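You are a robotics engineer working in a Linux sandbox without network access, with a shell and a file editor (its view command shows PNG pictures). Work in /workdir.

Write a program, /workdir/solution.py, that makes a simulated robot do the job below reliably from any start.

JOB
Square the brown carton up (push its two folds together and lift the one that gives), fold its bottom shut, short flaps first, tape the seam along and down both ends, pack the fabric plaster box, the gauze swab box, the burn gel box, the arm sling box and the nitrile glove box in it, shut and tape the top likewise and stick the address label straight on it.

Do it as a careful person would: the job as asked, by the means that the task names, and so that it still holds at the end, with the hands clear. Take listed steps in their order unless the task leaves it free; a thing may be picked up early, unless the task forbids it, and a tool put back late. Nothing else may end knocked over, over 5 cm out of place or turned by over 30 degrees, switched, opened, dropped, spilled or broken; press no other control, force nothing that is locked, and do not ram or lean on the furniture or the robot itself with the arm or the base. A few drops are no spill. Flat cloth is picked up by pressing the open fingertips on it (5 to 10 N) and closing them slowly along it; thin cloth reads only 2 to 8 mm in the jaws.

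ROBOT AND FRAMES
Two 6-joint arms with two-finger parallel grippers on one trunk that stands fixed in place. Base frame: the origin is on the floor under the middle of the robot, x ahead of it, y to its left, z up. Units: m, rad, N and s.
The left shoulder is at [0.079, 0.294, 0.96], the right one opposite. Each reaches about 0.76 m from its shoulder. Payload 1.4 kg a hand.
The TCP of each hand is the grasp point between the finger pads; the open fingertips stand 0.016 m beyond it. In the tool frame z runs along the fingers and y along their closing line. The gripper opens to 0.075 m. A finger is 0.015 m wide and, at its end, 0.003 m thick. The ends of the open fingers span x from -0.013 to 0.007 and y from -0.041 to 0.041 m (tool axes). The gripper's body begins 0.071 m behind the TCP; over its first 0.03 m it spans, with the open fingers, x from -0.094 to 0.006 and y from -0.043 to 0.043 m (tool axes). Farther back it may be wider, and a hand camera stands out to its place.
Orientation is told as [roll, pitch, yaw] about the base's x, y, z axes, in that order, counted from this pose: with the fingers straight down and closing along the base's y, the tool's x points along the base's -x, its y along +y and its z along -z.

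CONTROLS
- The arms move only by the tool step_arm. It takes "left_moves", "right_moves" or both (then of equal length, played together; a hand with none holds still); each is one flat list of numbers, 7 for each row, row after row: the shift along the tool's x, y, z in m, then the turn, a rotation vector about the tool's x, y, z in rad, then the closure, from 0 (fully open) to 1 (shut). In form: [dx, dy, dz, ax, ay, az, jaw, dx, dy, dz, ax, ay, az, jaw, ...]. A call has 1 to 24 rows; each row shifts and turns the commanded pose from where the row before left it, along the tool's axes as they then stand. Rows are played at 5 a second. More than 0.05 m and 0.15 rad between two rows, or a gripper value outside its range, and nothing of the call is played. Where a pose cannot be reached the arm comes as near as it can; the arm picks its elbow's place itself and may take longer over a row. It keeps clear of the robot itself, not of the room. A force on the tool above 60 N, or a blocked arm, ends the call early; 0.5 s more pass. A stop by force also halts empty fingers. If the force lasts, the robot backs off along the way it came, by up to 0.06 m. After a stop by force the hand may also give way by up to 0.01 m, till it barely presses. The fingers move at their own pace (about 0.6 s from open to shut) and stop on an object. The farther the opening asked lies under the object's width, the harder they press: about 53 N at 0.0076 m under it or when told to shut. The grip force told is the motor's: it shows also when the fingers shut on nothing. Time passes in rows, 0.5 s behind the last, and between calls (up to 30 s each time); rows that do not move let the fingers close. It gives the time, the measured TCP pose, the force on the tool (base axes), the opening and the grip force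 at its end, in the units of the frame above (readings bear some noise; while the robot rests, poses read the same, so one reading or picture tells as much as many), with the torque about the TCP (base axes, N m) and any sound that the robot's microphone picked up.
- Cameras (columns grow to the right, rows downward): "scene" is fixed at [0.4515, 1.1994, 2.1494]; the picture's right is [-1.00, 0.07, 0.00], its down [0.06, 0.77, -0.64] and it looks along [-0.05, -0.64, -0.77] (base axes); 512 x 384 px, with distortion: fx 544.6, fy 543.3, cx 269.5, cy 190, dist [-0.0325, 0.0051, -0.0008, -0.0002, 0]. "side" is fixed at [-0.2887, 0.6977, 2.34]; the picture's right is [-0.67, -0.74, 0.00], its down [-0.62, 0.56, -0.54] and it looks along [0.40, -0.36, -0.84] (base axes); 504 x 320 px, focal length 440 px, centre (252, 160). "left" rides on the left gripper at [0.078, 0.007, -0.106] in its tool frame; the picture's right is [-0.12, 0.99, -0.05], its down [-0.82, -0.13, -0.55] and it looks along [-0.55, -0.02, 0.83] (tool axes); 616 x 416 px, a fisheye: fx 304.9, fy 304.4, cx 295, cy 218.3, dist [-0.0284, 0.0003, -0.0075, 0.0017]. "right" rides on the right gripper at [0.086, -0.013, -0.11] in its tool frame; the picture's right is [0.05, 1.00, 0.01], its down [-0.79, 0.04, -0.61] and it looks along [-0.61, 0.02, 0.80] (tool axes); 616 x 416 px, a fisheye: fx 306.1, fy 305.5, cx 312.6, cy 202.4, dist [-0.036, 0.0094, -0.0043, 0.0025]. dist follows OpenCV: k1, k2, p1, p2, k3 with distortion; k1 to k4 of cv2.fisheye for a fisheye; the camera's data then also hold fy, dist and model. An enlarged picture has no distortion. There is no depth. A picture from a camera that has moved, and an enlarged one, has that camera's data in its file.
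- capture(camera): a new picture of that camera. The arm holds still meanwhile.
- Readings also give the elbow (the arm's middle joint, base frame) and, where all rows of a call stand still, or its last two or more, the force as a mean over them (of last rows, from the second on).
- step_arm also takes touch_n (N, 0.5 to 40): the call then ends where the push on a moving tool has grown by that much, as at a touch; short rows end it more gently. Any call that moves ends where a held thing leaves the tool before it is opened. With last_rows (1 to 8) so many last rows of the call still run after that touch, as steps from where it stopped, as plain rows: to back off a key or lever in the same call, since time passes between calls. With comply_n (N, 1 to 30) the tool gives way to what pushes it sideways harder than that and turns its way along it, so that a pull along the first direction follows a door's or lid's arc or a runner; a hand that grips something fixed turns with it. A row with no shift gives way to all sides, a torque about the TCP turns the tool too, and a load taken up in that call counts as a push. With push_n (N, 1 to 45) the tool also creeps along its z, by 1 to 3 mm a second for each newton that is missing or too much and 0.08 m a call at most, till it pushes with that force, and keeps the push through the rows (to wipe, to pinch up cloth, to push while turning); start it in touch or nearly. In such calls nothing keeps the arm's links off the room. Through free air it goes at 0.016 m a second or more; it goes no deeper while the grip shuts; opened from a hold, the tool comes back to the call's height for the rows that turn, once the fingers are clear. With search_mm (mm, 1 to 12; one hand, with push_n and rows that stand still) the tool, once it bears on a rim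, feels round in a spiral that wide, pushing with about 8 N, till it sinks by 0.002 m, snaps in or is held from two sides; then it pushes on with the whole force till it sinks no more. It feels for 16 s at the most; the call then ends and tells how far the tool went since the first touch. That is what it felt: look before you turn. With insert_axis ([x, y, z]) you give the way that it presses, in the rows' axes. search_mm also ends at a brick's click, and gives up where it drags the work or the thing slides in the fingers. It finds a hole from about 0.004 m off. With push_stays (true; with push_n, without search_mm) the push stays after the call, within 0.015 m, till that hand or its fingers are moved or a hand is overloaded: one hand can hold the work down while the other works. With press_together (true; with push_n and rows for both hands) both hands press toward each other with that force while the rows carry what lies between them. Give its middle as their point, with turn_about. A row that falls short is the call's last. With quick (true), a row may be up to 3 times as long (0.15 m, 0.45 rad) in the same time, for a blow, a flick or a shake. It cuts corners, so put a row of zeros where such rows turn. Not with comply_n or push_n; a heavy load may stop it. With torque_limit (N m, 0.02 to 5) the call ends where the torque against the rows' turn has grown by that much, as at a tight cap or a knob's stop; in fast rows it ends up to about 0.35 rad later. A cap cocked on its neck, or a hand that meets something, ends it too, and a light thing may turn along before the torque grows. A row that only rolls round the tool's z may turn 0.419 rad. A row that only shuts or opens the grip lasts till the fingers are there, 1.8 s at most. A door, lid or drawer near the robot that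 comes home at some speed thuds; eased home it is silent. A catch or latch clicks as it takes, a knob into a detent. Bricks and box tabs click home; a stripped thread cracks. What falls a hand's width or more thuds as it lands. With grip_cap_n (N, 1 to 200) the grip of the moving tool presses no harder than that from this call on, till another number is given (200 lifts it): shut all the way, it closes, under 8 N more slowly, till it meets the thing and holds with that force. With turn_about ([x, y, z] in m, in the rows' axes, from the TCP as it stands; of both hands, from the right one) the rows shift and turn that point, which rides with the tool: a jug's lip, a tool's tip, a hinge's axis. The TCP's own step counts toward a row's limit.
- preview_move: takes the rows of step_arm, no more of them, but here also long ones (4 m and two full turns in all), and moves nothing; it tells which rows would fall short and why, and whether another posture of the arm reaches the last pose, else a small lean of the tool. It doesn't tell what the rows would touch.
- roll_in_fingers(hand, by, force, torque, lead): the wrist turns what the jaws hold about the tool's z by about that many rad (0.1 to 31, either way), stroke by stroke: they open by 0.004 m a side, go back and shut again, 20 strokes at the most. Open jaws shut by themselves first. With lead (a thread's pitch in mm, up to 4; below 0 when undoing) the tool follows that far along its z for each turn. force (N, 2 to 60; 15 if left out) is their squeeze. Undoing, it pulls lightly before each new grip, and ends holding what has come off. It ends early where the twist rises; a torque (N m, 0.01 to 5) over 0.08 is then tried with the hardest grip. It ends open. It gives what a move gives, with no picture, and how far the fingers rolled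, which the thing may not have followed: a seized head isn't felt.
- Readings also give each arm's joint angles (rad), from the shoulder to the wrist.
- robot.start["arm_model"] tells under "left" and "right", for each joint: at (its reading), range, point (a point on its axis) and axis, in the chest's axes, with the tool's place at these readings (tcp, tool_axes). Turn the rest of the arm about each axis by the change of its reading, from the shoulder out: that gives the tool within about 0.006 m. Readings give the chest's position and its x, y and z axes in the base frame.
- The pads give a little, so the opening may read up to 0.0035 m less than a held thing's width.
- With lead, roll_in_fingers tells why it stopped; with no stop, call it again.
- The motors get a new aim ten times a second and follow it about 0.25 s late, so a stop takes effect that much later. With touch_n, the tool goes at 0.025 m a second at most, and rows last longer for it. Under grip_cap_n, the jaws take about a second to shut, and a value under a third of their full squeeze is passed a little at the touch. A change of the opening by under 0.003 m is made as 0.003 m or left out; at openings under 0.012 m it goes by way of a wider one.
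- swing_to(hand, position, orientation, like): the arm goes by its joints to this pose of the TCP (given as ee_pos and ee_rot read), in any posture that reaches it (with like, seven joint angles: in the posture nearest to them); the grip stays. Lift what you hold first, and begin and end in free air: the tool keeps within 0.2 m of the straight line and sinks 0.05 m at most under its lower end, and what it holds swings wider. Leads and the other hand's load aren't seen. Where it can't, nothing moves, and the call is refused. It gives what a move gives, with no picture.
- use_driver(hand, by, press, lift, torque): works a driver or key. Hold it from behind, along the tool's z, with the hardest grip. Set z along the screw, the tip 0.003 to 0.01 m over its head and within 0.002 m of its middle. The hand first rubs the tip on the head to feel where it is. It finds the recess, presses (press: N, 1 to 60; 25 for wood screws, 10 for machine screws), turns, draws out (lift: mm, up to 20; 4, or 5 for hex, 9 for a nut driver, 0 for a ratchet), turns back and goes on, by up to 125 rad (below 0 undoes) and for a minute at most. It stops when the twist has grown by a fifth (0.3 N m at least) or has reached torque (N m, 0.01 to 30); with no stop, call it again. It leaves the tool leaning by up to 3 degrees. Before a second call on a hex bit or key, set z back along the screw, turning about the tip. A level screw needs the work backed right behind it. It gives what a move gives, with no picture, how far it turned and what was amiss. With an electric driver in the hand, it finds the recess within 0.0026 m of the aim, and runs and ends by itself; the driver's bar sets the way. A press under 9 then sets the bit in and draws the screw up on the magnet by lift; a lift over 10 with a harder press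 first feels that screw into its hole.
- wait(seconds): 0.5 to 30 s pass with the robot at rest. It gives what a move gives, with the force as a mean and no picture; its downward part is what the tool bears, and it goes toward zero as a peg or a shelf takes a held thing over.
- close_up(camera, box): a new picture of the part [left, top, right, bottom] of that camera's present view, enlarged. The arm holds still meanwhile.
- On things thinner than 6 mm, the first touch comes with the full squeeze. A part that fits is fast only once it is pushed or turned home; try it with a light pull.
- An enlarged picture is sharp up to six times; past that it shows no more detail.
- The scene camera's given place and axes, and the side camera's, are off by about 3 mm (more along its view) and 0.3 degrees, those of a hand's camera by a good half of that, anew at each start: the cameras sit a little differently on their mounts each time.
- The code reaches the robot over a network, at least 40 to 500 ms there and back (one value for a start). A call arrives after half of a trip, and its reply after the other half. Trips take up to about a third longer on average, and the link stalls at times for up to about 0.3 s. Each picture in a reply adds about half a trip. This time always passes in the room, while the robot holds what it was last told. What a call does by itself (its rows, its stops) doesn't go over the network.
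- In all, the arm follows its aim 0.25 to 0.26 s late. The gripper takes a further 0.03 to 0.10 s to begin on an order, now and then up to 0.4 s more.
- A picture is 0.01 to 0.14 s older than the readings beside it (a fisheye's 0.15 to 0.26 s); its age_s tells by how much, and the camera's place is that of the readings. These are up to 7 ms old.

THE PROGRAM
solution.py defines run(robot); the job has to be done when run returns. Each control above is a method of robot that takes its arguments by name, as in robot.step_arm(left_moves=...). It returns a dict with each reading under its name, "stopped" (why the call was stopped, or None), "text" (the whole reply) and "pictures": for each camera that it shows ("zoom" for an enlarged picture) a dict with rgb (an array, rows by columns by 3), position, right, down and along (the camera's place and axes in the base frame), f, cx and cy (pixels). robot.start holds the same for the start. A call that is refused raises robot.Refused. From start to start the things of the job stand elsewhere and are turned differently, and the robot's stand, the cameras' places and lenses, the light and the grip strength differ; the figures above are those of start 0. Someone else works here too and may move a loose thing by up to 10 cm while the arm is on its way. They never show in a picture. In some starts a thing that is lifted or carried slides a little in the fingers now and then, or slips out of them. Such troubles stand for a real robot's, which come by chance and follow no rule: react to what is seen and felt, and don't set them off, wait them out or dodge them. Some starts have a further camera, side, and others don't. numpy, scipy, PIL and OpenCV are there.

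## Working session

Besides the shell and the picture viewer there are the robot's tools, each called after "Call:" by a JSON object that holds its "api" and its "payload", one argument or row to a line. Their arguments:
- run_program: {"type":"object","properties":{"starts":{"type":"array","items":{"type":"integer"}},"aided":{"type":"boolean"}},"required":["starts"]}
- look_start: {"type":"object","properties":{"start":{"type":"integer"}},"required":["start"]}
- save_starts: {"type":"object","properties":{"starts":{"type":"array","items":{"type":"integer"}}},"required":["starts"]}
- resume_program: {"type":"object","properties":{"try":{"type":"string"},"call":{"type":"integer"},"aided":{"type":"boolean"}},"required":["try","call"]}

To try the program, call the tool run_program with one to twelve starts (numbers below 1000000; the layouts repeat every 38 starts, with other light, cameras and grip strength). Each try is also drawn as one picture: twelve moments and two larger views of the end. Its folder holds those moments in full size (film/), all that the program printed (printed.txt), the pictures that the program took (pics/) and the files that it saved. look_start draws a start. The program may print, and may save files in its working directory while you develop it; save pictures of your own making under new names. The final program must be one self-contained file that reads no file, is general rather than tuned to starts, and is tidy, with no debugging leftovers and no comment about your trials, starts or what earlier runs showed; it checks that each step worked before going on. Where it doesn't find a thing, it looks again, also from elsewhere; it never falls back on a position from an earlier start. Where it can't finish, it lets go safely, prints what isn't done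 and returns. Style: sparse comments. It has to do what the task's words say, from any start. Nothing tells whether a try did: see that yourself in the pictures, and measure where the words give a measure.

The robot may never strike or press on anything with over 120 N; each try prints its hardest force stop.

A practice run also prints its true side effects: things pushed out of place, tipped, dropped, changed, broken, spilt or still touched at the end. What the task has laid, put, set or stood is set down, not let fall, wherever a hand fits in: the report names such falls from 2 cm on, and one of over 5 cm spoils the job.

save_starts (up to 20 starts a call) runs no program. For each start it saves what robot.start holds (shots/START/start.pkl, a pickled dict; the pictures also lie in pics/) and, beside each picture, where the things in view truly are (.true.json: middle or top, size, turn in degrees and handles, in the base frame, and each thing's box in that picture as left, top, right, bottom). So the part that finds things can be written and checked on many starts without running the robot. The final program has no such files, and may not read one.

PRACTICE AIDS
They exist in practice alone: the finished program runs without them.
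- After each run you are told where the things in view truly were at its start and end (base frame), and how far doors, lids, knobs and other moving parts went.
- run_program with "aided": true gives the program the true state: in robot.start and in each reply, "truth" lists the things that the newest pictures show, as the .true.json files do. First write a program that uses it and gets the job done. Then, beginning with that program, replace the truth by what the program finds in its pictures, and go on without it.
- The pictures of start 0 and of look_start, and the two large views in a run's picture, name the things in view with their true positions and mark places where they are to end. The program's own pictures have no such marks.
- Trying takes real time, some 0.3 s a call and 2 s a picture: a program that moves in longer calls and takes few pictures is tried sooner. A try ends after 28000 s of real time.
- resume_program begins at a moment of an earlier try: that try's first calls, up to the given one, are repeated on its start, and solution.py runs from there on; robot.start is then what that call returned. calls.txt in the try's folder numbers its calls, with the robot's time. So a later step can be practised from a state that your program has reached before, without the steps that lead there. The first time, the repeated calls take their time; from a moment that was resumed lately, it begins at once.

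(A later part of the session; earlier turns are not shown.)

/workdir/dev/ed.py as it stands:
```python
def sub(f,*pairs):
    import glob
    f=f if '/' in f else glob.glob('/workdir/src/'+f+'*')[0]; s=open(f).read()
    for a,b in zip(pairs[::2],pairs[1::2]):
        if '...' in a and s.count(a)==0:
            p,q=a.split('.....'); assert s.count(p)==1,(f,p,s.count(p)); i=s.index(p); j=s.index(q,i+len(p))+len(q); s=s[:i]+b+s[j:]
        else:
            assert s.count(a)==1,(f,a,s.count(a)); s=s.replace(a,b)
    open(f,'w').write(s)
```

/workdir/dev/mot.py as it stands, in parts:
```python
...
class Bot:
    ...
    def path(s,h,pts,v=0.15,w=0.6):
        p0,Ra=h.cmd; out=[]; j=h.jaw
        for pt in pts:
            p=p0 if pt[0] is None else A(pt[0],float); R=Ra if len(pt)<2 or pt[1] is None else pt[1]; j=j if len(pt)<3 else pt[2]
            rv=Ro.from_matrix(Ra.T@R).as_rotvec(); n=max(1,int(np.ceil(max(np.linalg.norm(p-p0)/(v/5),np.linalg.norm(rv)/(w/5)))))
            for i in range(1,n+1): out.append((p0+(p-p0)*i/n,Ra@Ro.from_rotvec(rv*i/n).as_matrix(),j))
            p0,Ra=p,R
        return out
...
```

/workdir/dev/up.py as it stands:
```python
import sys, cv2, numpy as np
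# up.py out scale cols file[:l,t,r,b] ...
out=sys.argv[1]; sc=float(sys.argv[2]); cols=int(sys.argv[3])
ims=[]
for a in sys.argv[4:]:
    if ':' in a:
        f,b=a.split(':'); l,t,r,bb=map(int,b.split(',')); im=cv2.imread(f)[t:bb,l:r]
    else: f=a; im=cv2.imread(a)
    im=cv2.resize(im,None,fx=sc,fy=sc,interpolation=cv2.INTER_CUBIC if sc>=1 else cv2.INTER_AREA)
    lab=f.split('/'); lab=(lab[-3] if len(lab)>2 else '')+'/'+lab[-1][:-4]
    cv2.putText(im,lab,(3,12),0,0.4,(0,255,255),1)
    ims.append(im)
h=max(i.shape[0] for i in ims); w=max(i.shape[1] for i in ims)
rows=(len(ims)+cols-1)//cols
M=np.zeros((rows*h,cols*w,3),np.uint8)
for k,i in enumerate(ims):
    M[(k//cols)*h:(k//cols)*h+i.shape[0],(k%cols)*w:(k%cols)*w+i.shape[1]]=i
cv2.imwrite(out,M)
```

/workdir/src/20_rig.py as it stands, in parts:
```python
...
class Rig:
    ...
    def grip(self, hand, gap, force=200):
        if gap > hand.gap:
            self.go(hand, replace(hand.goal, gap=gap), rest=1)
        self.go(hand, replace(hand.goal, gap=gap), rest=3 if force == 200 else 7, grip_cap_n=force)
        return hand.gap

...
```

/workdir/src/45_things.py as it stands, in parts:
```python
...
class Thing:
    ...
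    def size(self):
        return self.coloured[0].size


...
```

```bash
cd /workdir && cat src/65_flaps.py src/70_tape.py
```

```text
# ---------------------------------------------------------------- flaps

SHANK = vec(-0.008, 0, -0.004)
STRADDLE = 0.03
SHORT_FOLDS = rad(np.r_[-10:126:15, 135])
FAR_FOLDS, NEAR_FOLDS = rad(vec(0, 15, 30, 45, 55, 63, 70)), rad(np.arange(0, 91, 10))


def dipped(direction, dip):
    return direction * np.cos(dip) - Z * np.sin(dip)


def short_flap_way(hand, mouth, room, neighbours):
    """Aims that fold a short flap far past flat, since it springs back. The fingers straddle its edge, so that a pad bears on it."""
    name = mouth.left if hand.side > 0 else mouth.right
    folds = SHORT_FOLDS + min(mouth.fold(name), 0) * (SHORT_FOLDS < 0)
    flaps, inward = mouth.carton.flap(name, mouth.end, folds)[0], -mouth.carton.wall(name)[0][:3, 1]
    dips, leans, twists = np.array(list(product(np.arange(0.6, 2.2, 0.15), np.arange(-1.05, 1.06, 0.15), np.arange(-2, 3) / 4))).T
    axes = turn(Z, twists) @ turn(inward, leans) @ turn(np.cross(Z, inward), dips) @ aim(inward, np.cross(Z, inward))
    holds = touching((0, 0, 0), axes, (0, -STRADDLE / 2, 0.016))[:, None] @ pose(axes=turn(Z, (0, np.pi)))
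    stations = []
    for flap, fold, neighbour in zip(flaps, folds, neighbours):
        tip_first = (dips < max(fold, 1.4)) & (axes[:, :, 2] @ flap[:3, 1] < -np.cos(1.1 + max(1.2 - fold, 0)))
        spot = at(flap, (0, CARD / 2, np.interp(fold, (1.3, 2.1), (0.062, 0.044)))) - 0.012 * mouth.out
        T = shifted(holds[tip_first & (np.abs(twists) <= max(fold / 2, 0))].reshape(-1, 4, 4), spot)
        stations.append((T, [*room, *TRUNK, neighbour, *eased(mouth.folded(fold).blocks(), 0.008)]))
    way = feasible(*best_way(hand, stations, STRADDLE), "fold the short flaps")
    return [Aim(T, STRADDLE, -3.5 * (fold > 0) * flap[:3, 1]) for T, flap, fold in zip(way, flaps, folds)]


def short_flap_ways(rig, mouth, room):
    left, right = rig.hands
    left_half = Block(pose(mouth.place(0.1, 0, 0.25), aim(Z, mouth.along)), (0.2, 0.28, 0.42))
    way = short_flap_way(right, mouth, room, [left_half] * len(SHORT_FOLDS))
    return {left: short_flap_way(left, mouth, room, [right.obstacle(goal.T, STRADDLE) for goal in way]), right: way}


def fold_short_flaps(rig, bench):
    """Both at once, so that the carton stays put."""
    mouth = Mouth(bench.carton)
    ways = short_flap_ways(rig, mouth, bench.room(Carton))
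    for hand, way in ways.items():
        hover(rig, hand, way[0].T, bench.room(), STRADDLE, way=Z)
    seen = bench.confirm(mouth.carton).T @ inv(mouth.carton.T)
    for hand in rig.hands:
        ways[hand] = [replace(goal, T=seen @ goal.T) for goal in ways[hand]]
        reach(rig, hand, ways[hand][0].T, bench.room(), STRADDLE, way=Z)
    rig.lead({hand: way[1:] for hand, way in ways.items()}, 3)
    rig.call("wait", seconds=10)
    rig.move({hand: [goal.T for goal in way[:3:-1]] for hand, way in ways.items()}, 0.06)
    bench.note(mouth.folded(1.3))
    for hand in rig.hands:
        withdraw(rig, hand, bench.room())
    stand_clear(rig, bench)
    bench.find(mouth.folded(1.35), mouth.folded(0.7), spread=mouth.doubt(0.01, 0.14))
    if min(bench.gauge(mouth.flaps("left", "right"))) < 0.65:
        raise Failed("a short flap does not stay folded")


def edge_way(hand, mouth, folds, obstacles, askew=0.36):
    """Aims that bear the near flap down with the fingers lying across its edge."""
    stations = []
    for fold in folds:
        carton = mouth.folded(FLAT, fold, 0.8)
        edge = at(carton.flap(mouth.near, mouth.end)[0], FLAP * Z)
        T = touching(edge + 0.05 * Z, facing(dipped(mouth.out, max(fold - 0.7, 0)), askew), SHANK)
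        for _ in range(8):
            T = shifted(T, -clearance(placed(T, tool_balls(0)), [carton.panels()[mouth.near, mouth.end]])[:, None] * Z)
        stations.append((T, obstacles + TRUNK + carton.blocks(*mouth.flaps(mouth.near), slack=0.01)))
    way = feasible(*best_way(hand, stations, 0, room=0.01), "fold the near flap")
    leans = np.maximum(0.38 - folds / 3, 0)
    forces = np.minimum(0.35, folds - folds[0]) / (FLAP * np.sin(folds + leans))
    return [Aim(T, 0, force * dipped(mouth.out, FLAT - lean), SHANK) for T, lean, force in zip(way, leans, forces)]


def over_short_flaps(mouth, up):
    """The right hand's pose with its tips over one short flap, its heel over the other and its wrist away from the far flap."""
    axes = turn(mouth.along, rad(-10)) @ turn(Z, rad(-9)) @ aim(dipped(mouth.along, rad(51)), Z)
    return touching(mouth.place(0.06, -0.005, up), axes, (-0.006, 0, 0.016))


def far_flap_way(rig, mouth, room):
    """Poses of the left hand as it folds the far flap in a pinch, beside the right hand."""
    left, right = rig.hands
    folds = np.maximum(FAR_FOLDS, mouth.fold(mouth.far))
    swept = [mouth.folded(FLAT, 0, fold).panels()[mouth.far, mouth.end] for fold in FAR_FOLDS[:3]]
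    holding = np.array([over_short_flaps(mouth, up) for up in (-0.007, 0.05)])
    feasible(None, unease(right, holding, room + TRUNK + swept, 0).max(), "hold the short flaps")
    flaps = mouth.carton.flap(mouth.far, mouth.end, folds)[0]
    holds = inv(flaps[0]) @ pinches(at(flaps[0], 0.058 * Z) + 0.095 * mouth.along, flaps[0, :3, 1], 0.06)
    costs = np.array([unease(left, flap @ holds, [*room, *TRUNK, right.obstacle(over_short_flaps(mouth, 0.07 * (fold > 0.8)), 0),
                                                  *mouth.folded(1.8, 0, fold).blocks(*mouth.flaps(mouth.far))], CARD)
                      for flap, fold in zip(flaps, folds)])
    k = np.argmin(costs[:5].sum(axis=0) + np.minimum(costs[5:], 8).sum(axis=0))
    return feasible(flaps @ holds[k], costs[:5, k].max(), "take hold of the far flap")[costs[:, k] < 100]


def check_flaps(rig, mouth, room):
    """Raises NoRoom unless the flaps can be folded where the carton stands. Returns the left hand's hold on the far flap."""
    mouth = Mouth(mouth.folded(0, 0, 0))
    hold = far_flap_way(rig, mouth, room)[3]
    edge_way(rig.right, mouth, NEAR_FOLDS[::3], room + [rig.left.obstacle(hold, CARD)])
    short_flap_ways(rig, mouth, room)
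    return hold


def fold_near_flap(rig, bench, way):
    """The left hand bears the far flap down on the short flaps, so that they let the near flap pass."""
    left, right = rig.hands
    mouth = Mouth(bench.carton)
    plan = right, mouth, NEAR_FOLDS, bench.room(Carton) + [left.obstacle()]
    aims = edge_way(*plan) if passes(edge_way, *plan) else edge_way(*plan, 0.6)
    aims += aims[-1:]
    reach(rig, right, shifted(aims[0].T, 0.012 * Z), bench.room(), 0, way=Z)
    rig.go(left, *[Aim(T, 0, -5 * Z) for T in way], speed=0.05, spin=0.3)
    holds = [way[-1]] * 4 + [between(way[-1], way[0], 0.5)] + [way[0]] * len(aims)
    rig.lead({right: aims, left: [Aim(T, 0, -4 * Z - goal.push * (0.6, 0.6, 0)) for T, goal in zip(holds, aims)]}, 3)
    rig.go(left, way[0])
    rig.call("wait", seconds=4)
    rig.go(right, *[goal.T for goal in aims[:3:-1]], shifted(aims[4].T, 0.03 * Z), speed=0.05)
    folded = bench.note(mouth.folded(FLAT, 0.85, 0.8))
    make_way(rig, right, bench.room() + mouth.carton.blocks())
    bench.note(bench.glance(folded, spread=mouth.doubt(0.006, 0.1)) or folded)
    return bench.gauge(mouth.flaps(mouth.near))[0] > 0.45


def fold_long_flaps(rig, bench, ground):
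    """The right hand keeps the short flaps down till the far flap has passed over them. Then the carton is drawn to a level frame."""
    left, right = rig.hands
    mouth = Mouth(bench.carton)
    way = far_flap_way(rig, mouth, bench.room(Carton))
    hover(rig, left, way[0], bench.room(), 0.05)
    bench.confirm(mouth.carton)
    reach(rig, left, way[0], bench.room(), 0.05)
    pinch_card(rig, left)
    if max(mouth.fold(mouth.near), mouth.fold(mouth.far)) < 0.5:
        reach(rig, right, over_short_flaps(mouth, 0.035), bench.room(), 0, way=Z)
        rig.go(right, Aim(over_short_flaps(mouth, -0.007), 0, -1.5 * Z), speed=0.04)
    rig.go(left, *[Aim(T, 0, -3 * Z) for T in way[1:4]], speed=0.05, spin=0.3)
    begun = bench.note(mouth.folded(FLAT, mouth.fold(mouth.near), 0.8))
    withdraw(rig, right, bench.room(), way=Z)
    bench.note(bench.glance(begun, spread=mouth.doubt(0.005, 0.08)) or begun)
    if mouth.fold(mouth.near) < 0.45 and not any(fold_near_flap(rig, bench, way[3:]) for _ in range(2)):
        raise Failed("the near flap does not stay folded")

    mouth = Mouth(bench.carton)
    drag = between(mouth.ground(), ground, np.linspace(0.2, 1, 5)) @ inv(mouth.ground()) @ left.T
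    rig.go(left, *drag[left.joints(drag)[1] > 0.02], speed=0.06, spin=0.3)
    rig.settle(left, 0.003)
    rig.grip(left, 0.025)
    mouth = Mouth(mouth.moved_to(ground))
    bench.note(mouth.folded(1.45, 0.85, 0.58 * FAR_FOLDS[len(way) - 1]))
    withdraw(rig, left, bench.room())
    stand_clear(rig, bench)
    bench.find(bench.carton, spread=mouth.doubt(0.009, 0.14))
    if min(bench.gauge(mouth.flaps(mouth.near, mouth.far))) < 0.35:
        raise Failed("a long flap does not stay folded")


# ---------------------------------------------------------------- taping

TAB, STRADDLE, PIN = 0.05, 0.06, 16.0
ASIDE = vec(1.2, 0.6, 1.2, 1.1, 0, 0)
FIRST_SLANT, LAST_SLANT, CUT_SLANT = rad(-6), rad(54), rad(30)


def gun_at(mouth, along, up, slant):
    """The gun's pose for a place of its roller."""
    return pose(mouth.place(along, 0, up), aim(-mouth.out, dipped(-mouth.along, FLAT - slant))) @ pose(-ROLLER)


def on_face(face, place, lift=0.0):
    """The roller's place and the gun's slant on one of the three faces, so far along the tape from the middle of the top."""
    lift += ROLLER_RADIUS
    along, up = ((-HALF - lift, place + HALF), (place, lift), (HALF + lift, HALF - place))[face]
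    return along, up, np.interp(place, (-0.07, 0.09), (FIRST_SLANT, LAST_SLANT))


def gun_stations(mouth):
    """Poses of the gun along its run: three while the left hand holds the flaps, then one, then three while it braces the carton."""
    return np.array([gun_at(mouth, *station) for station in (
        on_face(0, -HALF - TAB, 0.04), on_face(1, 0.012 - HALF), on_face(1, -0.04), (HALF + 0.008, 0.016, LAST_SLANT),
        on_face(2, HALF + 0.01, 0.004), on_face(2, HALF + TAB), (HALF + 0.016, -TAB, CUT_SLANT + 0.07))])


def with_gun(rig, stations, hold):
    return [Cluster(np.vstack([rig.right.obstacle(T @ hold, GUN.size[1]).balls, placed(T, GUN.balls())])) for T in stations]


def taping_costs(rig, mouth, room):
    costs = grasp_costs(rig, GUN, gun_stations(mouth), room + [rig.left.obstacle(rig.left.tool(ASIDE))], GUN.size[1]).max(axis=0)
    holds = GUN.holds()[0]
    costs[0] = costs[:, (holds[:, 0, 0] < 0.9) | (holds[:, 0, 2] < -0.1)] = 1e4
    return costs + 3 * holds[:, 0, 2]


def flap_holding_axes(mouth):
    return aim(dipped(-mouth.along, 1.05), mouth.along)


def bracing_pose(rig, mouth, hold, room):
    """How the left hand can pin the carton down with both fingertips, beside the gun, and at what cost."""
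    spots = np.array(list(product((0, 0.03, 0.055, 0.075), (0.03, 0.04, 0.05))))
    axes = (turn(Z, np.arange(40) * np.pi / 20)[:, None] @ DOWN @ turn(Y, rad(vec(-39, -30, -20, 0, 20, 30, 38)))).reshape(-1, 3, 3)
    T = np.vstack([touching(mouth.place(*spot, 0.002), axes) for spot in spots])
    left, stations, out = rig.left, gun_stations(mouth)[4:], np.repeat(spots[:, 1], len(axes))
    cost = unease(left, T, room + TRUNK + with_gun(rig, stations, hold) + mouth.carton.blocks(*mouth.flaps()), STRADDLE, 0.025)
    cost += 20 * (out - 0.03) + 100 * (out + STRADDLE / 2 * np.abs(T[:, :3, 1] @ mouth.out) > 0.072)

    # The robot keeps the arms' ordered postures apart, and under load these are nearer each other than the true ones.
    q = left.joints(T[cost < 100])[0] + left.torques(left.joints(T[cost.argmin()])[0], TIP, -PIN * Z) / STIFFNESS
    raised = [rig.right.obstacle(shifted(station, 0.045 * Z) @ hold, GUN.size[1]) for station in stations]
    tight = 1 - left.clearance(feasible(q, cost.min(), "hold the carton"), raised, STRADDLE, 0.04) / 0.04
    T, cost = T[cost < 100], cost[cost < 100] + 5 * tight ** 2
    return Aim(T[cost.argmin()], None, -PIN * np.interp(tight[cost.argmin()], (0.7, 1.1), (1, 0.65)) * Z), cost.min()


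def check_taping(rig, mouth, room, most):
    costs = taping_costs(rig, mouth, room)[1]
    hold = feasible(GUN.holds()[0][costs.argmin()], costs.min(), "tape the carton")
    holding = touching(mouth.place(0.04), flap_holding_axes(mouth))
    feasible(None, unease(rig.left, holding[None], room + with_gun(rig, gun_stations(mouth)[:3], hold), 0.05)[0], "hold the flaps")
    feasible(None, 100 / most * bracing_pose(rig, mouth, hold, room)[1], "hold the carton with ease")


class Strip:
    """A run of the tape gun over a carton's seam: up the right end, along the top and down the left end."""

    def __init__(self, rig, mouth):
        self.rig, self.hand, self.mouth = rig, rig.right, mouth
        self.roller = at(inv(self.hand.hold), ROLLER)
        self.normals = (-mouth.along, Z, mouth.along)
        self.off, self.extra = np.zeros(3), np.zeros(3)

    def aim(self, along, up, slant, push=0.0):
        return Aim(shifted(gun_at(self.mouth, along, up, slant), self.off) @ self.hand.hold, 0, self.extra + push, self.roller)

    def on(self, face, place, force=0.0, lift=0.0):
        return self.aim(*on_face(face, place, lift), -force * self.normals[face])

    def go(self, *aims, speed=0.03):
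        """Where the left hand bears on the carton, it takes up the roller's sideways push."""
        ways, left = {self.hand: aims}, self.rig.left
        if left.goal.push.any():
            ways[left] = [replace(left.goal, push=left.goal.push - (goal.push - self.hand.goal.push) * (0.8, 0.8, 0)) for goal in aims]
        self.rig.move(ways, speed, 0.3)

    def hover(self, *aims):
        self.extra = np.zeros(3)
        self.go(*[replace(goal, push=self.extra) for goal in (self.hand.goal, *aims)], speed=0.04)
        self.rig.settle(self.hand, 0.002, self.roller)

    def press(self, face, place, force):
        """Roll to a place, easing off if caught on an edge. Tells whether tape came off the roll."""
        normal = self.normals[face]
        self.go(self.on(face, place, force))
        lacking = self.hand.lacking()
        self.extra = self.extra + 0.5 * (lacking - normal * (lacking @ normal))
        self.extra *= 2.5 / max(norm(self.extra), 2.5)
        self.off = self.off - 0.7 * normal * (self.hand.miss @ normal)
        if norm(self.off) > 0.03:
            raise Failed("the carton gives way to the roller")
        if abs(self.hand.miss @ np.cross(normal, self.mouth.out)) > 0.01:
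            self.hover(self.on(face, place + 0.003, lift=0.003))
        return self.rig.hears("rip")

    def roll(self, face, start, end, force):
        """Lay tape along a face; where it stops coming off the roll, go back and press harder."""
        place, laid, tries = start, start - 0.005, 0
        while tries < 4:
            if self.press(face, place, force + (0.7, 1.2, 0.7)[face] * tries):
                laid = place
            if place - laid > (0.016 if place == end else 0.028):
                tries += 1
                place = max(laid, start - 0.003 * tries)
            elif place == end:
                return True
            else:
                place = min(end, place + (0.006 if end - place < 0.04 else 0.009))
        return False

    def cut(self):
        """Tip the gun on to its blade with a light touch, so that the roller lays no more, and press till the tape parts."""
        steps = [(slant, 1.5) for slant in np.linspace(LAST_SLANT, CUT_SLANT, 4)] + [(CUT_SLANT - 0.03 * k, 3 + 0.8 * k) for k in range(7)]
        for slant, force in steps:
            self.go(self.aim(HALF + ROLLER_RADIUS, -TAB, slant, -force * self.mouth.along))
            parted = self.rig.hears("snap")
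            if parted:
                break
        self.extra = np.zeros(3)
        self.rig.move({self.hand: [self.aim(HALF + 0.022, -TAB, slant)], self.rig.left: [self.rig.left.goal.T]})
        return parted


def hold_long_flaps(rig, bench):
    """Bring both long flaps down between the left hand's fingertips, and keep them there."""
    mouth, left = Mouth(bench.carton), rig.left
    aims = []
    for share in (*np.linspace(0, 1, 7), 1):
        near, far = (at(mouth.carton.flap(*flap, share * FLAT + (1 - share) * mouth.carton.folds[flap])[0], (0, CARD / 2, 0.053))
                     for flap in mouth.flaps(mouth.near, mouth.far))
        axes = turn(mouth.along, np.arcsin(unit(near - far)[2])) @ flap_holding_axes(mouth)
        aims.append(Aim(touching((near + far) / 2 + 0.04 * mouth.along, axes), min(OPEN_WIDTH, norm(far - near)), -PIN * (0.1 + 0.9 * share) * Z))
    reach(rig, left, shifted(aims[0].T, 0.026 * Z), bench.room(), OPEN_WIDTH, way=Z)
    bench.confirm(mouth.carton)
    rig.lead({left: aims}, 4, True)
    shut = mouth.folded(FLAT, FLAT, FLAT)
    return Mouth(bench.note(bench.glance(shut, spread=mouth.doubt(0.005, 0.02)) or shut))


def brace(rig, bench):
    goal, _ = bracing_pose(rig, Mouth(bench.carton), rig.right.hold, bench.room(Carton))
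    reach(rig, rig.left, shifted(goal.T, 0.008 * Z), bench.room() + [rig.right.obstacle()], STRADDLE)
    rig.lead({rig.left: [replace(goal, push=-3 * Z), goal]}, 3, True)


def let_go_of_top(rig, bench, way):
    rig.go(rig.left, rig.left.goal.T)
    withdraw(rig, rig.left, bench.room() + [rig.right.obstacle()], way=way)
    return passes(travel, rig, rig.left, rig.left.tool(ASIDE), bench.room())


def lay_strip(rig, bench):
    costs = taping_costs(rig, Mouth(bench.carton), bench.room(Carton, GUN))
    fetch(rig, bench, GUN, feasible(costs, costs.min(), "tape the carton"))
    travel(rig, rig.right, gun_stations(Mouth(bench.carton))[0] @ rig.right.hold, bench.room())
    rig.settle(rig.right, 0.002)
    bench.see_held(rig.right)
    mouth = hold_long_flaps(rig, bench)
    strip = Strip(rig, mouth)
    strip.hover(strip.on(0, -HALF - TAB, lift=0.004))
    if not strip.roll(0, -HALF - TAB, -HALF - 0.008, 5):
        raise Failed("the tape does not take")
    strip.hover(strip.aim(-HALF - 0.014, 0.008, FIRST_SLANT), strip.aim(-HALF - 0.006, 0.017, FIRST_SLANT),
                strip.on(1, 0.012 - HALF, lift=0.004))
    laid = [strip.roll(1, 0.012 - HALF, -0.04, 6)]
    feasible(None, 100 * (not let_go_of_top(rig, bench, Z + mouth.along)), "take the left hand off the seam")
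    laid.append(strip.roll(1, -0.04, HALF - 0.011, 7))
    strip.hover(strip.on(1, HALF - 0.011, lift=0.004), strip.aim(HALF + 0.008, 0.016, LAST_SLANT),
                strip.aim(HALF + 0.019, 0.006, LAST_SLANT), strip.on(2, HALF + 0.014, lift=0.004))
    brace(rig, bench)
    laid += [strip.roll(2, HALF + 0.014, HALF + TAB, 5), strip.cut()]
    if all(laid):
        bench.taped.add(mouth.end)
    let_go_of_top(rig, bench, Z + mouth.out)
    withdraw(rig, rig.right, bench.room(), way=Z + 0.6 * mouth.along)


def tape_seam(rig, bench):
    mouth = Mouth(bench.carton)
    if mouth.end not in bench.taped:
        lay_strip(rig, bench)
        lay(rig, bench, rig.right, bench.gun.T)
    bench.find(bench.carton)
    if min(bench.gauge(mouth.flaps(mouth.near, mouth.far))) < 1.2:
        bench.taped.discard(mouth.end)
    if mouth.end not in bench.taped:
        raise Failed("the tape did not take all along the seam")
```

```bash
cd /workdir && cat src/47_bench.py
```

```text
# ---------------------------------------------------------------- finding the things

IN_HAND = vec(0.004, 0.004, 0.004, 0.04, 0.04, 0.04)


def corners_of(parts, margin=0.0):
    return np.vstack([replace(part, size=part.size + 2 * margin).corners for part in parts])


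class Bench:
    """What is known of the table and the things on it."""

    def __init__(self, rig, views, points):
        self.rig, self.things, self.walls, self.zones, self.packed = rig, {}, [], {}, {}
        self.taped, self.lost = set(), set()
        self.area = Block(pose((0.6, 0, 0.8)), vec(1.0, 1.9, 0.8))
        self.table = np.percentile(points[np.all(np.abs(points - (0.45, 0, 0.75)) < (0.3, 0.6, 0.15), axis=1), 2], 25) - 0.015
        flat = Carton(pose(axes=aim(X, -Y)), rad(2))
        flat = self.discover(views, replace(flat, T=shifted(flat.T, -flat.folds_at().mean(axis=0))), 0.9, (0.006, 0.006, 0.006, 0.02))
        self.table = lowest(flat)

        chart = Chart(views, self.area, self.table, TRUNK, 0.02)
        tints = chart.tones[(chart.weights > 0.02) & (norm(chart.points - flat.T[:3, 3]) < 0.3), 1:]
        tint = np.median(tints[tints[:, 1] - tints[:, 0] > 0.12], axis=0)
        self.discover(views, replace(TABLE, colour=Colour(0.85 * tint, 1.3 * tint, 0.04)), 0.6, (0.01, 0.01, 0.001, 0.02))
        self.set_table(self.things.pop(TABLE.name))

        self.discover(views, LEAFLET, 0.8, (0.015, 0.015, 0.001, 0.04))
        self.discover(views, FEEDER, 1.2, (0.006, 0.006, 0.002, 0.08))
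        self.discover(views, GUN, np.pi, (0.006, 0.006, 0.002, 0.05))
        for box in BOXES:
            self.discover(views, box, np.pi / 2, (0.005, 0.005, 0.002, 0.1, 0, 0, 0.03))

    def set_table(self, top):
        """The table stands in a corner, with walls behind it and at its right end."""
        self.area = Block(top.T, top.size + 0.8 * Z)
        self.top = Block(pose((*top.T[:2, 3], self.table - 0.05), top.T[:3, :3]), top.size + 0.1 * Z)
        self.walls = [Block(top.T @ pose(side * (top.size / 2 + 0.05)), 3 - 2.9 * np.abs(side)) for side in (X, -Y)]
        choose_parking(self.rig, self.walls)

    @property
    def carton(self):
        return self.things[Carton.name]

    @property
    def gun(self):
        return self.things[GUN.name]

    @property
    def boxes(self):
        return [thing for thing in self.things.values() if isinstance(thing, Box)]

    def note(self, thing):
        self.things[thing.name] = thing
        return thing

    def others(self, *things):
        left_out = [thing.name for thing in (*things, *(hand.thing for hand in self.rig.hands)) if thing]
        return [block for name, thing in self.things.items() if name not in left_out for block in thing.blocks()]

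    def room(self, *things):
        """All obstacles but the given things and those in the hands, the table first."""
        return [self.top, *self.walls, *self.others(*things)]

    def kept_free(self, thing):
        return [zone for user, zones in self.zones.items() if user != thing.name for zone in zones]

    def margin(self, points):
        """How far points are inside the table's edges."""
        return (self.top.size / 2 - np.abs(at(inv(self.top.T), points[..., :3])))[..., :2].min(axis=-1)

    def places(self, yaws, step=0.025):
        """Level frames all over the part of the table that is within reach."""
        spots = np.array(list(product(np.arange(0.22, 0.7, step), np.arange(-0.75, 0.75, step), [self.table])))
        return pose(spots[self.margin(spots) > 0.03, None], turn(Z, yaws)).reshape(-1, 4, 4)

    def fitted(self, views, thing, spread, trust=0.0):
        """The thing as the pictures show it, and how sure that is: 1 is enough. With trust, edges can make up for colour."""
        hiders = self.others(thing) + TRUNK
        found, support = fit(views, thing, np.asarray(spread), hiders)
        share = found.colour.share(views, found, hiders)
        if DEBUG: DEBUG(self, views, thing, found, support, share)
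        if isinstance(thing, Box) and min(hider.distance(found.T[:3, 3]) for hider in hiders) < 0.004:
            return found, 0.0
        return found, support * min(np.clip(np.sqrt(share / 0.5), trust, 1) / thing.enough, 1 / thing.needed)

    def likeliest(self, views, guesses, spread, trust=0.0):
        return max((self.fitted(views, guess, spread, trust) for guess in guesses), key=lambda pair: pair[1])

    def candidates(self, views, thing, most_yaw):
        """Where on the table the thing may be, as it now stands but turned by up to so much."""
        thing = resting(thing, pose(axes=thing.T[:3, :3]), self.table)
        corners = corners_of(thing.painted())
        radius, low, high = norm(corners[:, :2]).max(), corners[:, 2].min(), corners[:, 2].max()
        cell = 0.005 if radius < 0.18 else 0.01
        levels = np.linspace(low, high, 3) if high - low > 0.07 else [min(part.corners[:, 2].max() for part in thing.painted())]
        charts = [Chart(views, self.area, level, self.others(thing) + TRUNK, cell) for level in levels]
        for T in search(charts, thing.colour, thing.painted(), np.arange(-most_yaw, most_yaw, 1.5 * cell / radius)):
            yield replace(thing, T=T @ thing.T)

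    def discover(self, views, thing, most_yaw, spread):
        """Find a thing for the first time."""
        for side in (1, -1, 0):
            found, sure = self.likeliest(views, self.candidates(views, thing, most_yaw), spread)
            if sure >= 1:
                return self.note(replace(found, colour=found.colour.learnt(views, found, self.others(found) + TRUNK)))
            if side and LEAFLET.name in self.things:
                views += self.peek(replace(found, T=pose(at(self.area.T, (0, 0.35 * side, 0.03)))))
        raise Failed("the %s is not to be found" % thing.name)

    def pictures(self, guesses, margin):
        """Enlarged pictures of a thing from the cameras that have the best view of it."""
        points, hiders = edges_of(guesses[0].shape())[:, :3], self.others(guesses[0]) + TRUNK
        corners = np.vstack([corners_of(guess.shape(), margin) for guess in guesses])
        shares = {name: self.rig.camera(name).sees(points, hiders).mean() for name in (*self.rig.fixed, "left", "right")}
        views, total = [], 0.0
        for name in sorted(shares, key=lambda name: -shares[name] - 0.3 * (name in self.rig.fixed)):
            if shares[name] > 0.25 and total < 1.2:
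                views.append(self.rig.look(name, corners))
                total += shares[name]
        return [view for view in views if view]

    def peek(self, thing):
        """Bring an empty hand's camera to where it has a new view of a thing. Returns the whole picture in a list."""
        middle, points, room = thing.T[:3, 3], edges_of(thing.shape())[::3, :3], self.room()
        eyes = middle + np.array([turn(Z, bearing) @ vec(-out, 0, up) for bearing, (out, up)
                                  in product(np.arange(-1.8, 1.81, 0.45), ((0.1, 0.3), (0.22, 0.28), (0.33, 0.26)))])
        cameras = np.array([pose(eye, aim(middle - eye, Z) @ turn(Z, np.arange(12) * np.pi / 6) @ turn(X, -0.3)) for eye in eyes])
        hidden = [np.any([hider.hides(eye, points) for hider in self.others(thing)], axis=0).mean() for eye in eyes]
        plans = []
        for hand in self.rig.hands:
            T = cameras @ inv(hand.mount)
            cost = unease(hand, T, room + TRUNK + [self.rig.other(hand).obstacle()], OPEN_WIDTH, 0.05)
            cost += (20 * vec(*hidden) + 8 * (norm(eyes - hand.lens.T[:3, 3]) < 0.12))[:, None] + 100 * hand.busy
            plans.append((cost.min(), hand, T.reshape(-1, 4, 4)[cost.argmin()]))
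        cost, hand, T = min(plans, key=lambda plan: plan[0])
        if cost >= 100:
            return []
        travel(self.rig, hand, T, room)
        self.rig.grip(hand, OPEN_WIDTH)
        return [self.rig.look(hand.name)]

    def glance(self, *guesses, spread=None):
        """Look at a thing where it should be, without moving. Returns it as it is, or None."""
        spread = guesses[0].spread if spread is None else spread
        views = self.pictures(guesses, 0.01 + 2 * spread[0])
        found, sure = self.likeliest(views, guesses, spread, 0.5)
        if spread[0] > 0.008:
            found, sure = self.fitted(views, found, 0.5 * spread, 0.5)
        return found if sure >= 1 else None

    def seek(self, *guesses, spread=None):
        """Search the table for a thing, if need be from other places."""
        spread = guesses[0].spread if spread is None else spread
        for attempt in range(4):
            if attempt:
                self.peek(guesses[0])
            if attempt == 1:
                guesses += tuple(guesses[0].postures())
            near = Block(pose(guesses[0].T[:3, 3]), vec(0.45, 0.45 + 0.3 * attempt, 0.1)).corners
            views = [self.rig.look(name, near) for name in self.rig.fixed] + [self.rig.look(hand.name) for hand in self.rig.hands]
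            views = [view for view in views if view]
            candidates = [candidate for guess in guesses for candidate in self.candidates(views, guess, guess.half_turn)]
            best, sure = self.likeliest(views, [guesses[0], *candidates], spread)
            found = sure > 0.7 and self.glance(best, spread=spread)
            if found:
                return self.note(found)
        raise Failed("the %s is not to be found" % guesses[0].name)

    def find(self, *guesses, spread=None):
        return self.note(self.glance(*guesses, spread=spread) or self.seek(*guesses, spread=spread))

    def confirm(self, thing):
        """Find a thing again just before it is touched."""
        found = self.find(thing)
        if np.any(vec(*apart(found.T, thing.T)) > (0.015, 0.15)):
            raise Moved("the %s is no longer where it was" % thing.name)
        return found

    def gauge(self, flaps):
        """Measure the angles of some of the carton's flaps."""
        views = self.pictures([self.carton, replace(self.carton, folds={})], 0.015)
        for flap in flaps:
            self.note(self.carton.gauged(flap, views, self.others(Carton) + TRUNK))
        return [self.carton.folds.get(flap, 0.0) for flap in flaps]

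    def see_held(self, hand):
        """Check how a thing sits in the fingers."""
        if hand.gap < 0.5 * hand.thing.size[1]:
            raise Failed("the %s has slipped out of the fingers" % hand.thing.name)
        found = self.glance(replace(hand.thing, T=hand.T @ inv(hand.hold)), spread=IN_HAND)
        if found:
            hand.hold = inv(found.T) @ hand.T

    def review(self):
        """Look how the carton is now, and whether the other loose things are still where they were."""
        carton, spread = self.carton, doubt(0.014, 0.1, 0.1, 0.1)
        upper = list(product(WALLS, [TOP if carton.T[2, 2] > 0 else BOTTOM])) * int(abs(carton.T[2, 2]) > 0.7)
        self.find(carton, replace(carton, folds={**carton.folds, **dict.fromkeys(upper, 0)}), spread=spread)
        if upper:
            self.gauge(upper)
        while self.lost:
            thing = self.things[self.lost.pop()]
            if not passes(self.seek, thing, but=Failed) and isinstance(thing, Box) and norm((thing.T - carton.T)[:2, 3]) < 0.2:
                self.note(replace(thing, T=pose(carton.T[:3, 3])))
        views = [self.rig.look(name) for name in (*self.rig.fixed, "left", "right")]
        for thing in (self.gun, *self.boxes):
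            hiders, points = self.others(thing) + TRUNK, edges_of(thing.painted())[:, :3]
            clear = [view for view in views if view.sees(points, hiders).mean() > 0.7]
            if clear and thing.colour.share(clear, thing, hiders) < 0.2:
                self.find(thing)
```

```bash
cd /workdir && cat > /tmp/e.py <<'E'
import sys; sys.path.insert(0,'dev')
from ed import sub
sub('50', """    rig.grip(hand, thing.size[1] + 0.0047)
""", "")
sub('45', "OPEN_WIDTH, 3.0, np.pi / 2, 0.42", "OPEN_WIDTH, 5.0, np.pi / 2, 0.42")
E
python3 /tmp/e.py; cat dev/main.py; ls runs/112_start87; grep -n "==\|TROUBLE" runs/112_start87/log.txt
```

```text
from lib import *
import lib
TN={'tape gun':'red tape gun','label feeder':'address label'}
LAST=[]
lib.DEBUG=lambda w,views,thing,found,support,share: LAST.append((views,thing,found,support,share))
def err(a,c):
    d=mm((a.T-c.T)[:3,3]); r=np.degrees(log(a.T[:3,:3]@c.T[:3,:3].T)).round().astype(int)
    return '%d,%d,%d/%d'%(*d,r[2])+('(%d,%d)'%tuple(r[:2]) if np.abs(r[:2]).max()>1 else '')
_glance=Bench.glance
def glance(s,*guesses,spread=None):
    b=s.rig; b.fresh=[]; KEEP[0]=1; LAST.clear(); t0=time.process_time()
    r=_glance(s,*guesses,spread=spread); KEEP[0]=0
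    views,_,f,sup,sh=next((x for x in LAST if x[2] is r),LAST[-1]); txt=''
    if isinstance(f,Carton):
        txt=folds(f)
        if sum(n.endswith('flap') for n in set(b.fresh))>=2:
            c=true_carton(b,False); txt+=' ERR '+err(f,c)+' sh%d '%np.degrees(c.shear)+' '.join('%s%s=%d'%(n[0],'bt'[e>0],np.degrees(a)) for (n,e),a in c.folds.items() if abs(a-f.folds.get((n,e),0))>.09 and any(n in x and ('top' if e>0 else 'bottom') in x for x in b.fresh))
    elif TN.get(f.name,f.name) in b.fresh:
        t=b.T[TN.get(f.name,f.name)]; txt='ERR %s/%d tilt%s'%(mm(f.T[:3,3]-t['centre']),np.degrees(wrap(yaw_of(f.T[:,0])-rad(t['yaw']),FLAT)),t.get('tilt'))
    say(b.n,'SEE' if r else 'MISS',f.name[:7],callers().replace('find:','').split('<',1)[-1] if 'find:' in callers()[:5] else callers().rsplit('<',1)[0],''.join(v.name[:2] for v in views),'%d/%d'%(sup*100,sh*100),'d',err(f,guesses[0]),txt)
    os.makedirs('fit',exist_ok=True)
    if views: grid([overlay(v,f.shape(),360,s.others(f)) for v in views],4,'fit/%d.jpg'%b.n); pickle.dump(([lean(v) for v in views],guesses,spread,s.others(f),f),open('fit/%d.pkl'%b.n,'wb'))
    return r
_gauge=Bench.gauge
def gauge(s,fl):
    b=s.rig; b.fresh=[]; KEEP[0]=1; r=_gauge(s,fl); KEEP[0]=0
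    say(b.n,'GAUGE',callers().split('<')[0],*['%s%s=%d(%s)'%(n[0],'bt'[e>0],np.degrees(a),''.join('%d%s'%(t['now'],'?'*(t['name'] not in b.fresh)) for k,t in b.T.items() if k.startswith(n) and k.endswith('flap') and ('top' in k)==(e>0))) for (n,e),a in zip(fl,r)]); return r
Bench.gauge=gauge
def lean(v):
    import copy; v=copy.copy(v); v.__dict__.pop('tones',None); return v
Bench.glance=glance
_let=lib.let_go
def let_go(b,w):
    e=sys.exception(); say(b.n,'TROUBLE',e,where(e)); print(' ',b.n,where(e)[:70]); b.snap(w.carton.T[:3,3],.35); _let(b,w)
lib.let_go=let_go
_roll=Strip.roll
def roll(s,*a): n=s.rig.n; ok=_roll(s,*a); say(s.rig.n,'roll',a[0],ok,s.rig.n-n,'calls off',mm(s.off)); return ok
Strip.roll=roll
def main(robot,resume=None,upto=99):
    t0=time.time(); words='survey'; k0=0
    try:
        if resume: k0=resume[1]; b,w,lay=load(robot,resume[0],str(k0))
        else:
            b=Rig(robot); views,P=survey(b); b.save('cal'); pickle.dump(([lean(v) for v in views],P),open('views.pkl','wb')); w=Bench(b,views,P); del views; LAST.clear()
        if k0==0: persist(b,w,lambda:bring_within_reach(b,w)); lay=Layout(b,w)
        say('layout',*[gs(T) for T in (lay.folding[-1],lay.taping[-1],lay.folding[1],lay.taping[1],lay.rest)])
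        for k,(words,step) in list(enumerate(steps_of(b,w,lay)))[k0:]:
            b.save(str(k),w,lay); say('== %d %s call %d t=%d real %d cpu %d'%(k,words,b.n,b.t,time.time()-t0,time.process_time()),*NOTES); NOTES.clear()
            if k>=upto: break
            persist(b,w,step)
        import resource; print('DONE',b.n,'calls',round(time.time()-t0),'s',resource.getrusage(0).ru_maxrss>>10,'MB')
    except Failed as e: print('FAILED',words,b.n,e,where(e)); say('FAILED',e,where(e),tried(),*NOTES)
calls.txt
ck_0.pkl
ck_1.pkl
ck_2.pkl
ck_3.pkl
ck_4.pkl
ck_5.pkl
ck_6.pkl
ck_7.pkl
ck_cal.pkl
film
film.png
fit
log.txt
pics
printed.txt
s_418_scene.png
s_534_scene.png
s_614_scene.png
solution.py
views.pkl
who.txt
2:== 0 make room call 66 t=59 real 370 cpu 75
9:== 1 lay the tape gun ready call 144 t=202 real 522 cpu 90
12:== 2 square the carton call 169 t=232 real 556 cpu 91
15:== 3 make room call 201 t=292 real 620 cpu 95
16:== 4 stand the carton up call 201 t=292 real 620 cpu 95
19:== 5 fold the bottom's short flaps call 225 t=337 real 671 cpu 99
23:== 6 fold the bottom's long flaps call 262 t=403 real 732 cpu 104
30:== 7 tape the bottom call 314 t=495 real 859 cpu 109
38:417 TROUBLE the carton gives way to the roller press:105<roll:114<lay_strip:181<tape_seam:195<persist:28
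49:533 TROUBLE the carton gives way to the roller press:105<roll:114<lay_strip:181<tape_seam:195<persist:28
58:613 TROUBLE the carton gives way to the roller press:105<roll:114<lay_strip:175<tape_seam:195<persist:28
```

```bash
cd /workdir && sed -n '1p;30,60p' runs/112_start87/log.txt | cut -c1-220; dev/who 112_start87 398 418 170; python3 dev/up.py view/a.png 1 3 runs/112_start87/s_418_scene.png runs/112_start87/s_534_scene.png runs/112_start87/s_614_scene.png
```

```text
layout 38,-17,25 40,-13,45 41,-6,35 40,-16,35 34,-55,45
== 7 tape the bottom call 314 t=495 real 859 cpu 109
320 SEE tape gu confirm:177<take:42 scsi 58/79 d -1,2,0/0 ERR [-7  2  1]/0 tilt0
337 MISS tape gu see_held:193<lay_strip:171 sisc 38/13 d -1,-2,8/-1(1,-2) ERR [-6  0 -2]/16 tilt93
347 SEE carton confirm:177<hold_long_flaps:148 sisc 51/43 d 0,0,0/0 sh=88 bb=48 fb=36 lb=85 rb=82 ERR -7,1,1/0 sh88 rb=88
357 SEE carton hold_long_flaps:151<lay_strip:172 sisc 50/48 d -1,-1,0/0 sh=88 bb=89 fb=89 lb=89 rb=89 ERR -7,1,1/0 sh88 
372 roll 0 True 12 calls off [-16  15   0]
374 SOUND snap, rip
391 roll 1 True 18 calls off [-16  15  -4]
417 TROUBLE the carton gives way to the roller press:105<roll:114<lay_strip:181<tape_seam:195<persist:28
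424 SOUND snap
428 SEE tape gu see_held:193<lay:71 scsi 64/62 d -1,2,3/-1 ERR [-7  2  2]/-1 tilt1
440 SEE carton review:201 scsi 43/41 d 8,-11,0/3 sh=88 bb=88 fb=87 lb=89 rb=89 ERR -7,2,1/0 sh88 
442 GAUGE review:203 fb=87(90?) rb=89(90?) bb=88(90) lb=89(90)
452 SEE tape gu confirm:177<take:42 scsi 57/76 d -2,-2,0/1 ERR [-7  2  1]/0 tilt0
465 MISS tape gu see_held:193<lay_strip:171 sisc 39/13 d -2,-3,6/0 ERR [-5  1 -3]/32 tilt93
475 SEE carton confirm:177<hold_long_flaps:148 sisc 46/35 d 0,-1,0/0 sh=88 bb=88 fb=87 lb=89 rb=89 ERR -7,1,1/0 sh88 
485 SEE carton hold_long_flaps:151<lay_strip:172 sisc 45/31 d -1,-1,0/0 sh=88 bb=89 fb=89 lb=89 rb=89 ERR -7,1,1/0 sh88 
496 roll 0 True 8 calls off [-1  1  0]
509 roll 1 True 10 calls off [-1  1 -4]
533 TROUBLE the carton gives way to the roller press:105<roll:114<lay_strip:181<tape_seam:195<persist:28
540 SOUND snap
544 SEE tape gu see_held:193<lay:71 sisc 63/69 d 0,2,3/-1(-2,0) ERR [-7  2  2]/0 tilt1
557 SEE carton review:201 scsi 41/41 d 21,-27,0/6 sh=88 bb=88 fb=87 lb=89 rb=89 bt=-3 ERR -7,1,0/0 sh88 
559 GAUGE review:203 fb=19(90?) rb=89(90) bb=88(90) lb=89(90)
569 SEE tape gu confirm:177<take:42 scsi 58/80 d 1,-1,0/1 ERR [-7  3  1]/0 tilt0
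586 MISS tape gu see_held:193<lay_strip:171 sisc 36/14 d -2,-4,8/-1(1,-2) ERR [-6  0 -4]/7 tilt93
593 SEE carton confirm:177<hold_long_flaps:148 sisc 45/45 d 0,0,0/0 sh=89 bb=88 fb=18 lb=89 rb=89 bt=-3 ERR -8,2,0/0 sh88 fb=90
603 MISS carton hold_long_flaps:151<lay_strip:172 sisc 43/27 d -7,-10,0/0 sh=88 bb=89 fb=89 lb=89 rb=89 bt=-2 ft=2 ERR -7,1,1/0 sh88 
613 TROUBLE the carton gives way to the roller press:105<roll:114<lay_strip:175<tape_seam:195<persist:28
620 SOUND snap
623 SEE tape gu see_held:193<lay:71 sisc 63/70 d -2,1,3/-1 ERR [-7  2  2]/0 tilt1
398 go:89 rip r[398 -114 1126] g21.8 F[-1.4 -1.9 8.8] e[1 -1 0]
399 go:89 r[384 -100 1126] g21.8 F[-2.1 -2.3 9.4] e[0 0 -1]
400 go:89 rip r[369 -86 1125] g21.8 F[-2.1 -2. 8.9] e[1 -1 0]
401 go:89 rip r[353 -70 1123] g21.8 F[-1.3 -1.4 8. ] e[1 -3 -1]
402 go:89 r[340 -56 1121] g21.8 F[-0.9 -0.9 7.4] e[1 -4 0]
403 go:89 r[326 -45 1118] g21.8 F[1.1 0.1 5.7] e[-1 -1 -1]
404 go:89 rip r[315 -30 1113] g21.8 F[1.5 -0.1 6.4] e[-5 0 0]
405 go:89 r[301 -15 1108] g21.8 F[1.6 -0.2 6.9] e[-3 -1 -1]
406 go:89 rip r[286 -3 1103] g21.8 F[3.4 0.5 6. ] e[-3 0 0]
407 go:89 r[273 9 1096] g21.8 F[2.3 -0.1 7.6] e[-3 2 0]
408 go:89 r[259 20 1090] g21.8 F[1.5 -0.4 9. ] e[-3 5 0]
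409 go:89 rip r[250 28 1084] g21.8 F[3. -0.1 7.2] e[-2 6 1]
410 go:89 r[242 36 1079] g21.8 F[3.2 -0.4 7.3] e[-3 7 0]
411 go:89 r[233 46 1075] g21.8 F[1.9 -0.6 7.5] e[-1 4 1]
412 go:89 r[224 56 1073] g21.8 F[0.5 -0.5 8.6] e[1 -4 0]
413 go:89 r[218 60 1073] g21.8 F[1.4 0.1 8.2] e[1 -5 1]
414 go:89 r[214 64 1072] g21.8 F[0.4 0.1 8.5] e[3 -6 1]
415 go:89 r[244 34 1089] g21.8 F[-1.6 -0.2 11.3] e[3 -8 -2]
416 go:89 r[240 42 1082] g21.8 F[1. 0.5 9.2] e[0 -5 0]
417 go:89 r[227 52 1049] g21.8 F[-0.9 0.8 5.8] e[16 -5 34]
```

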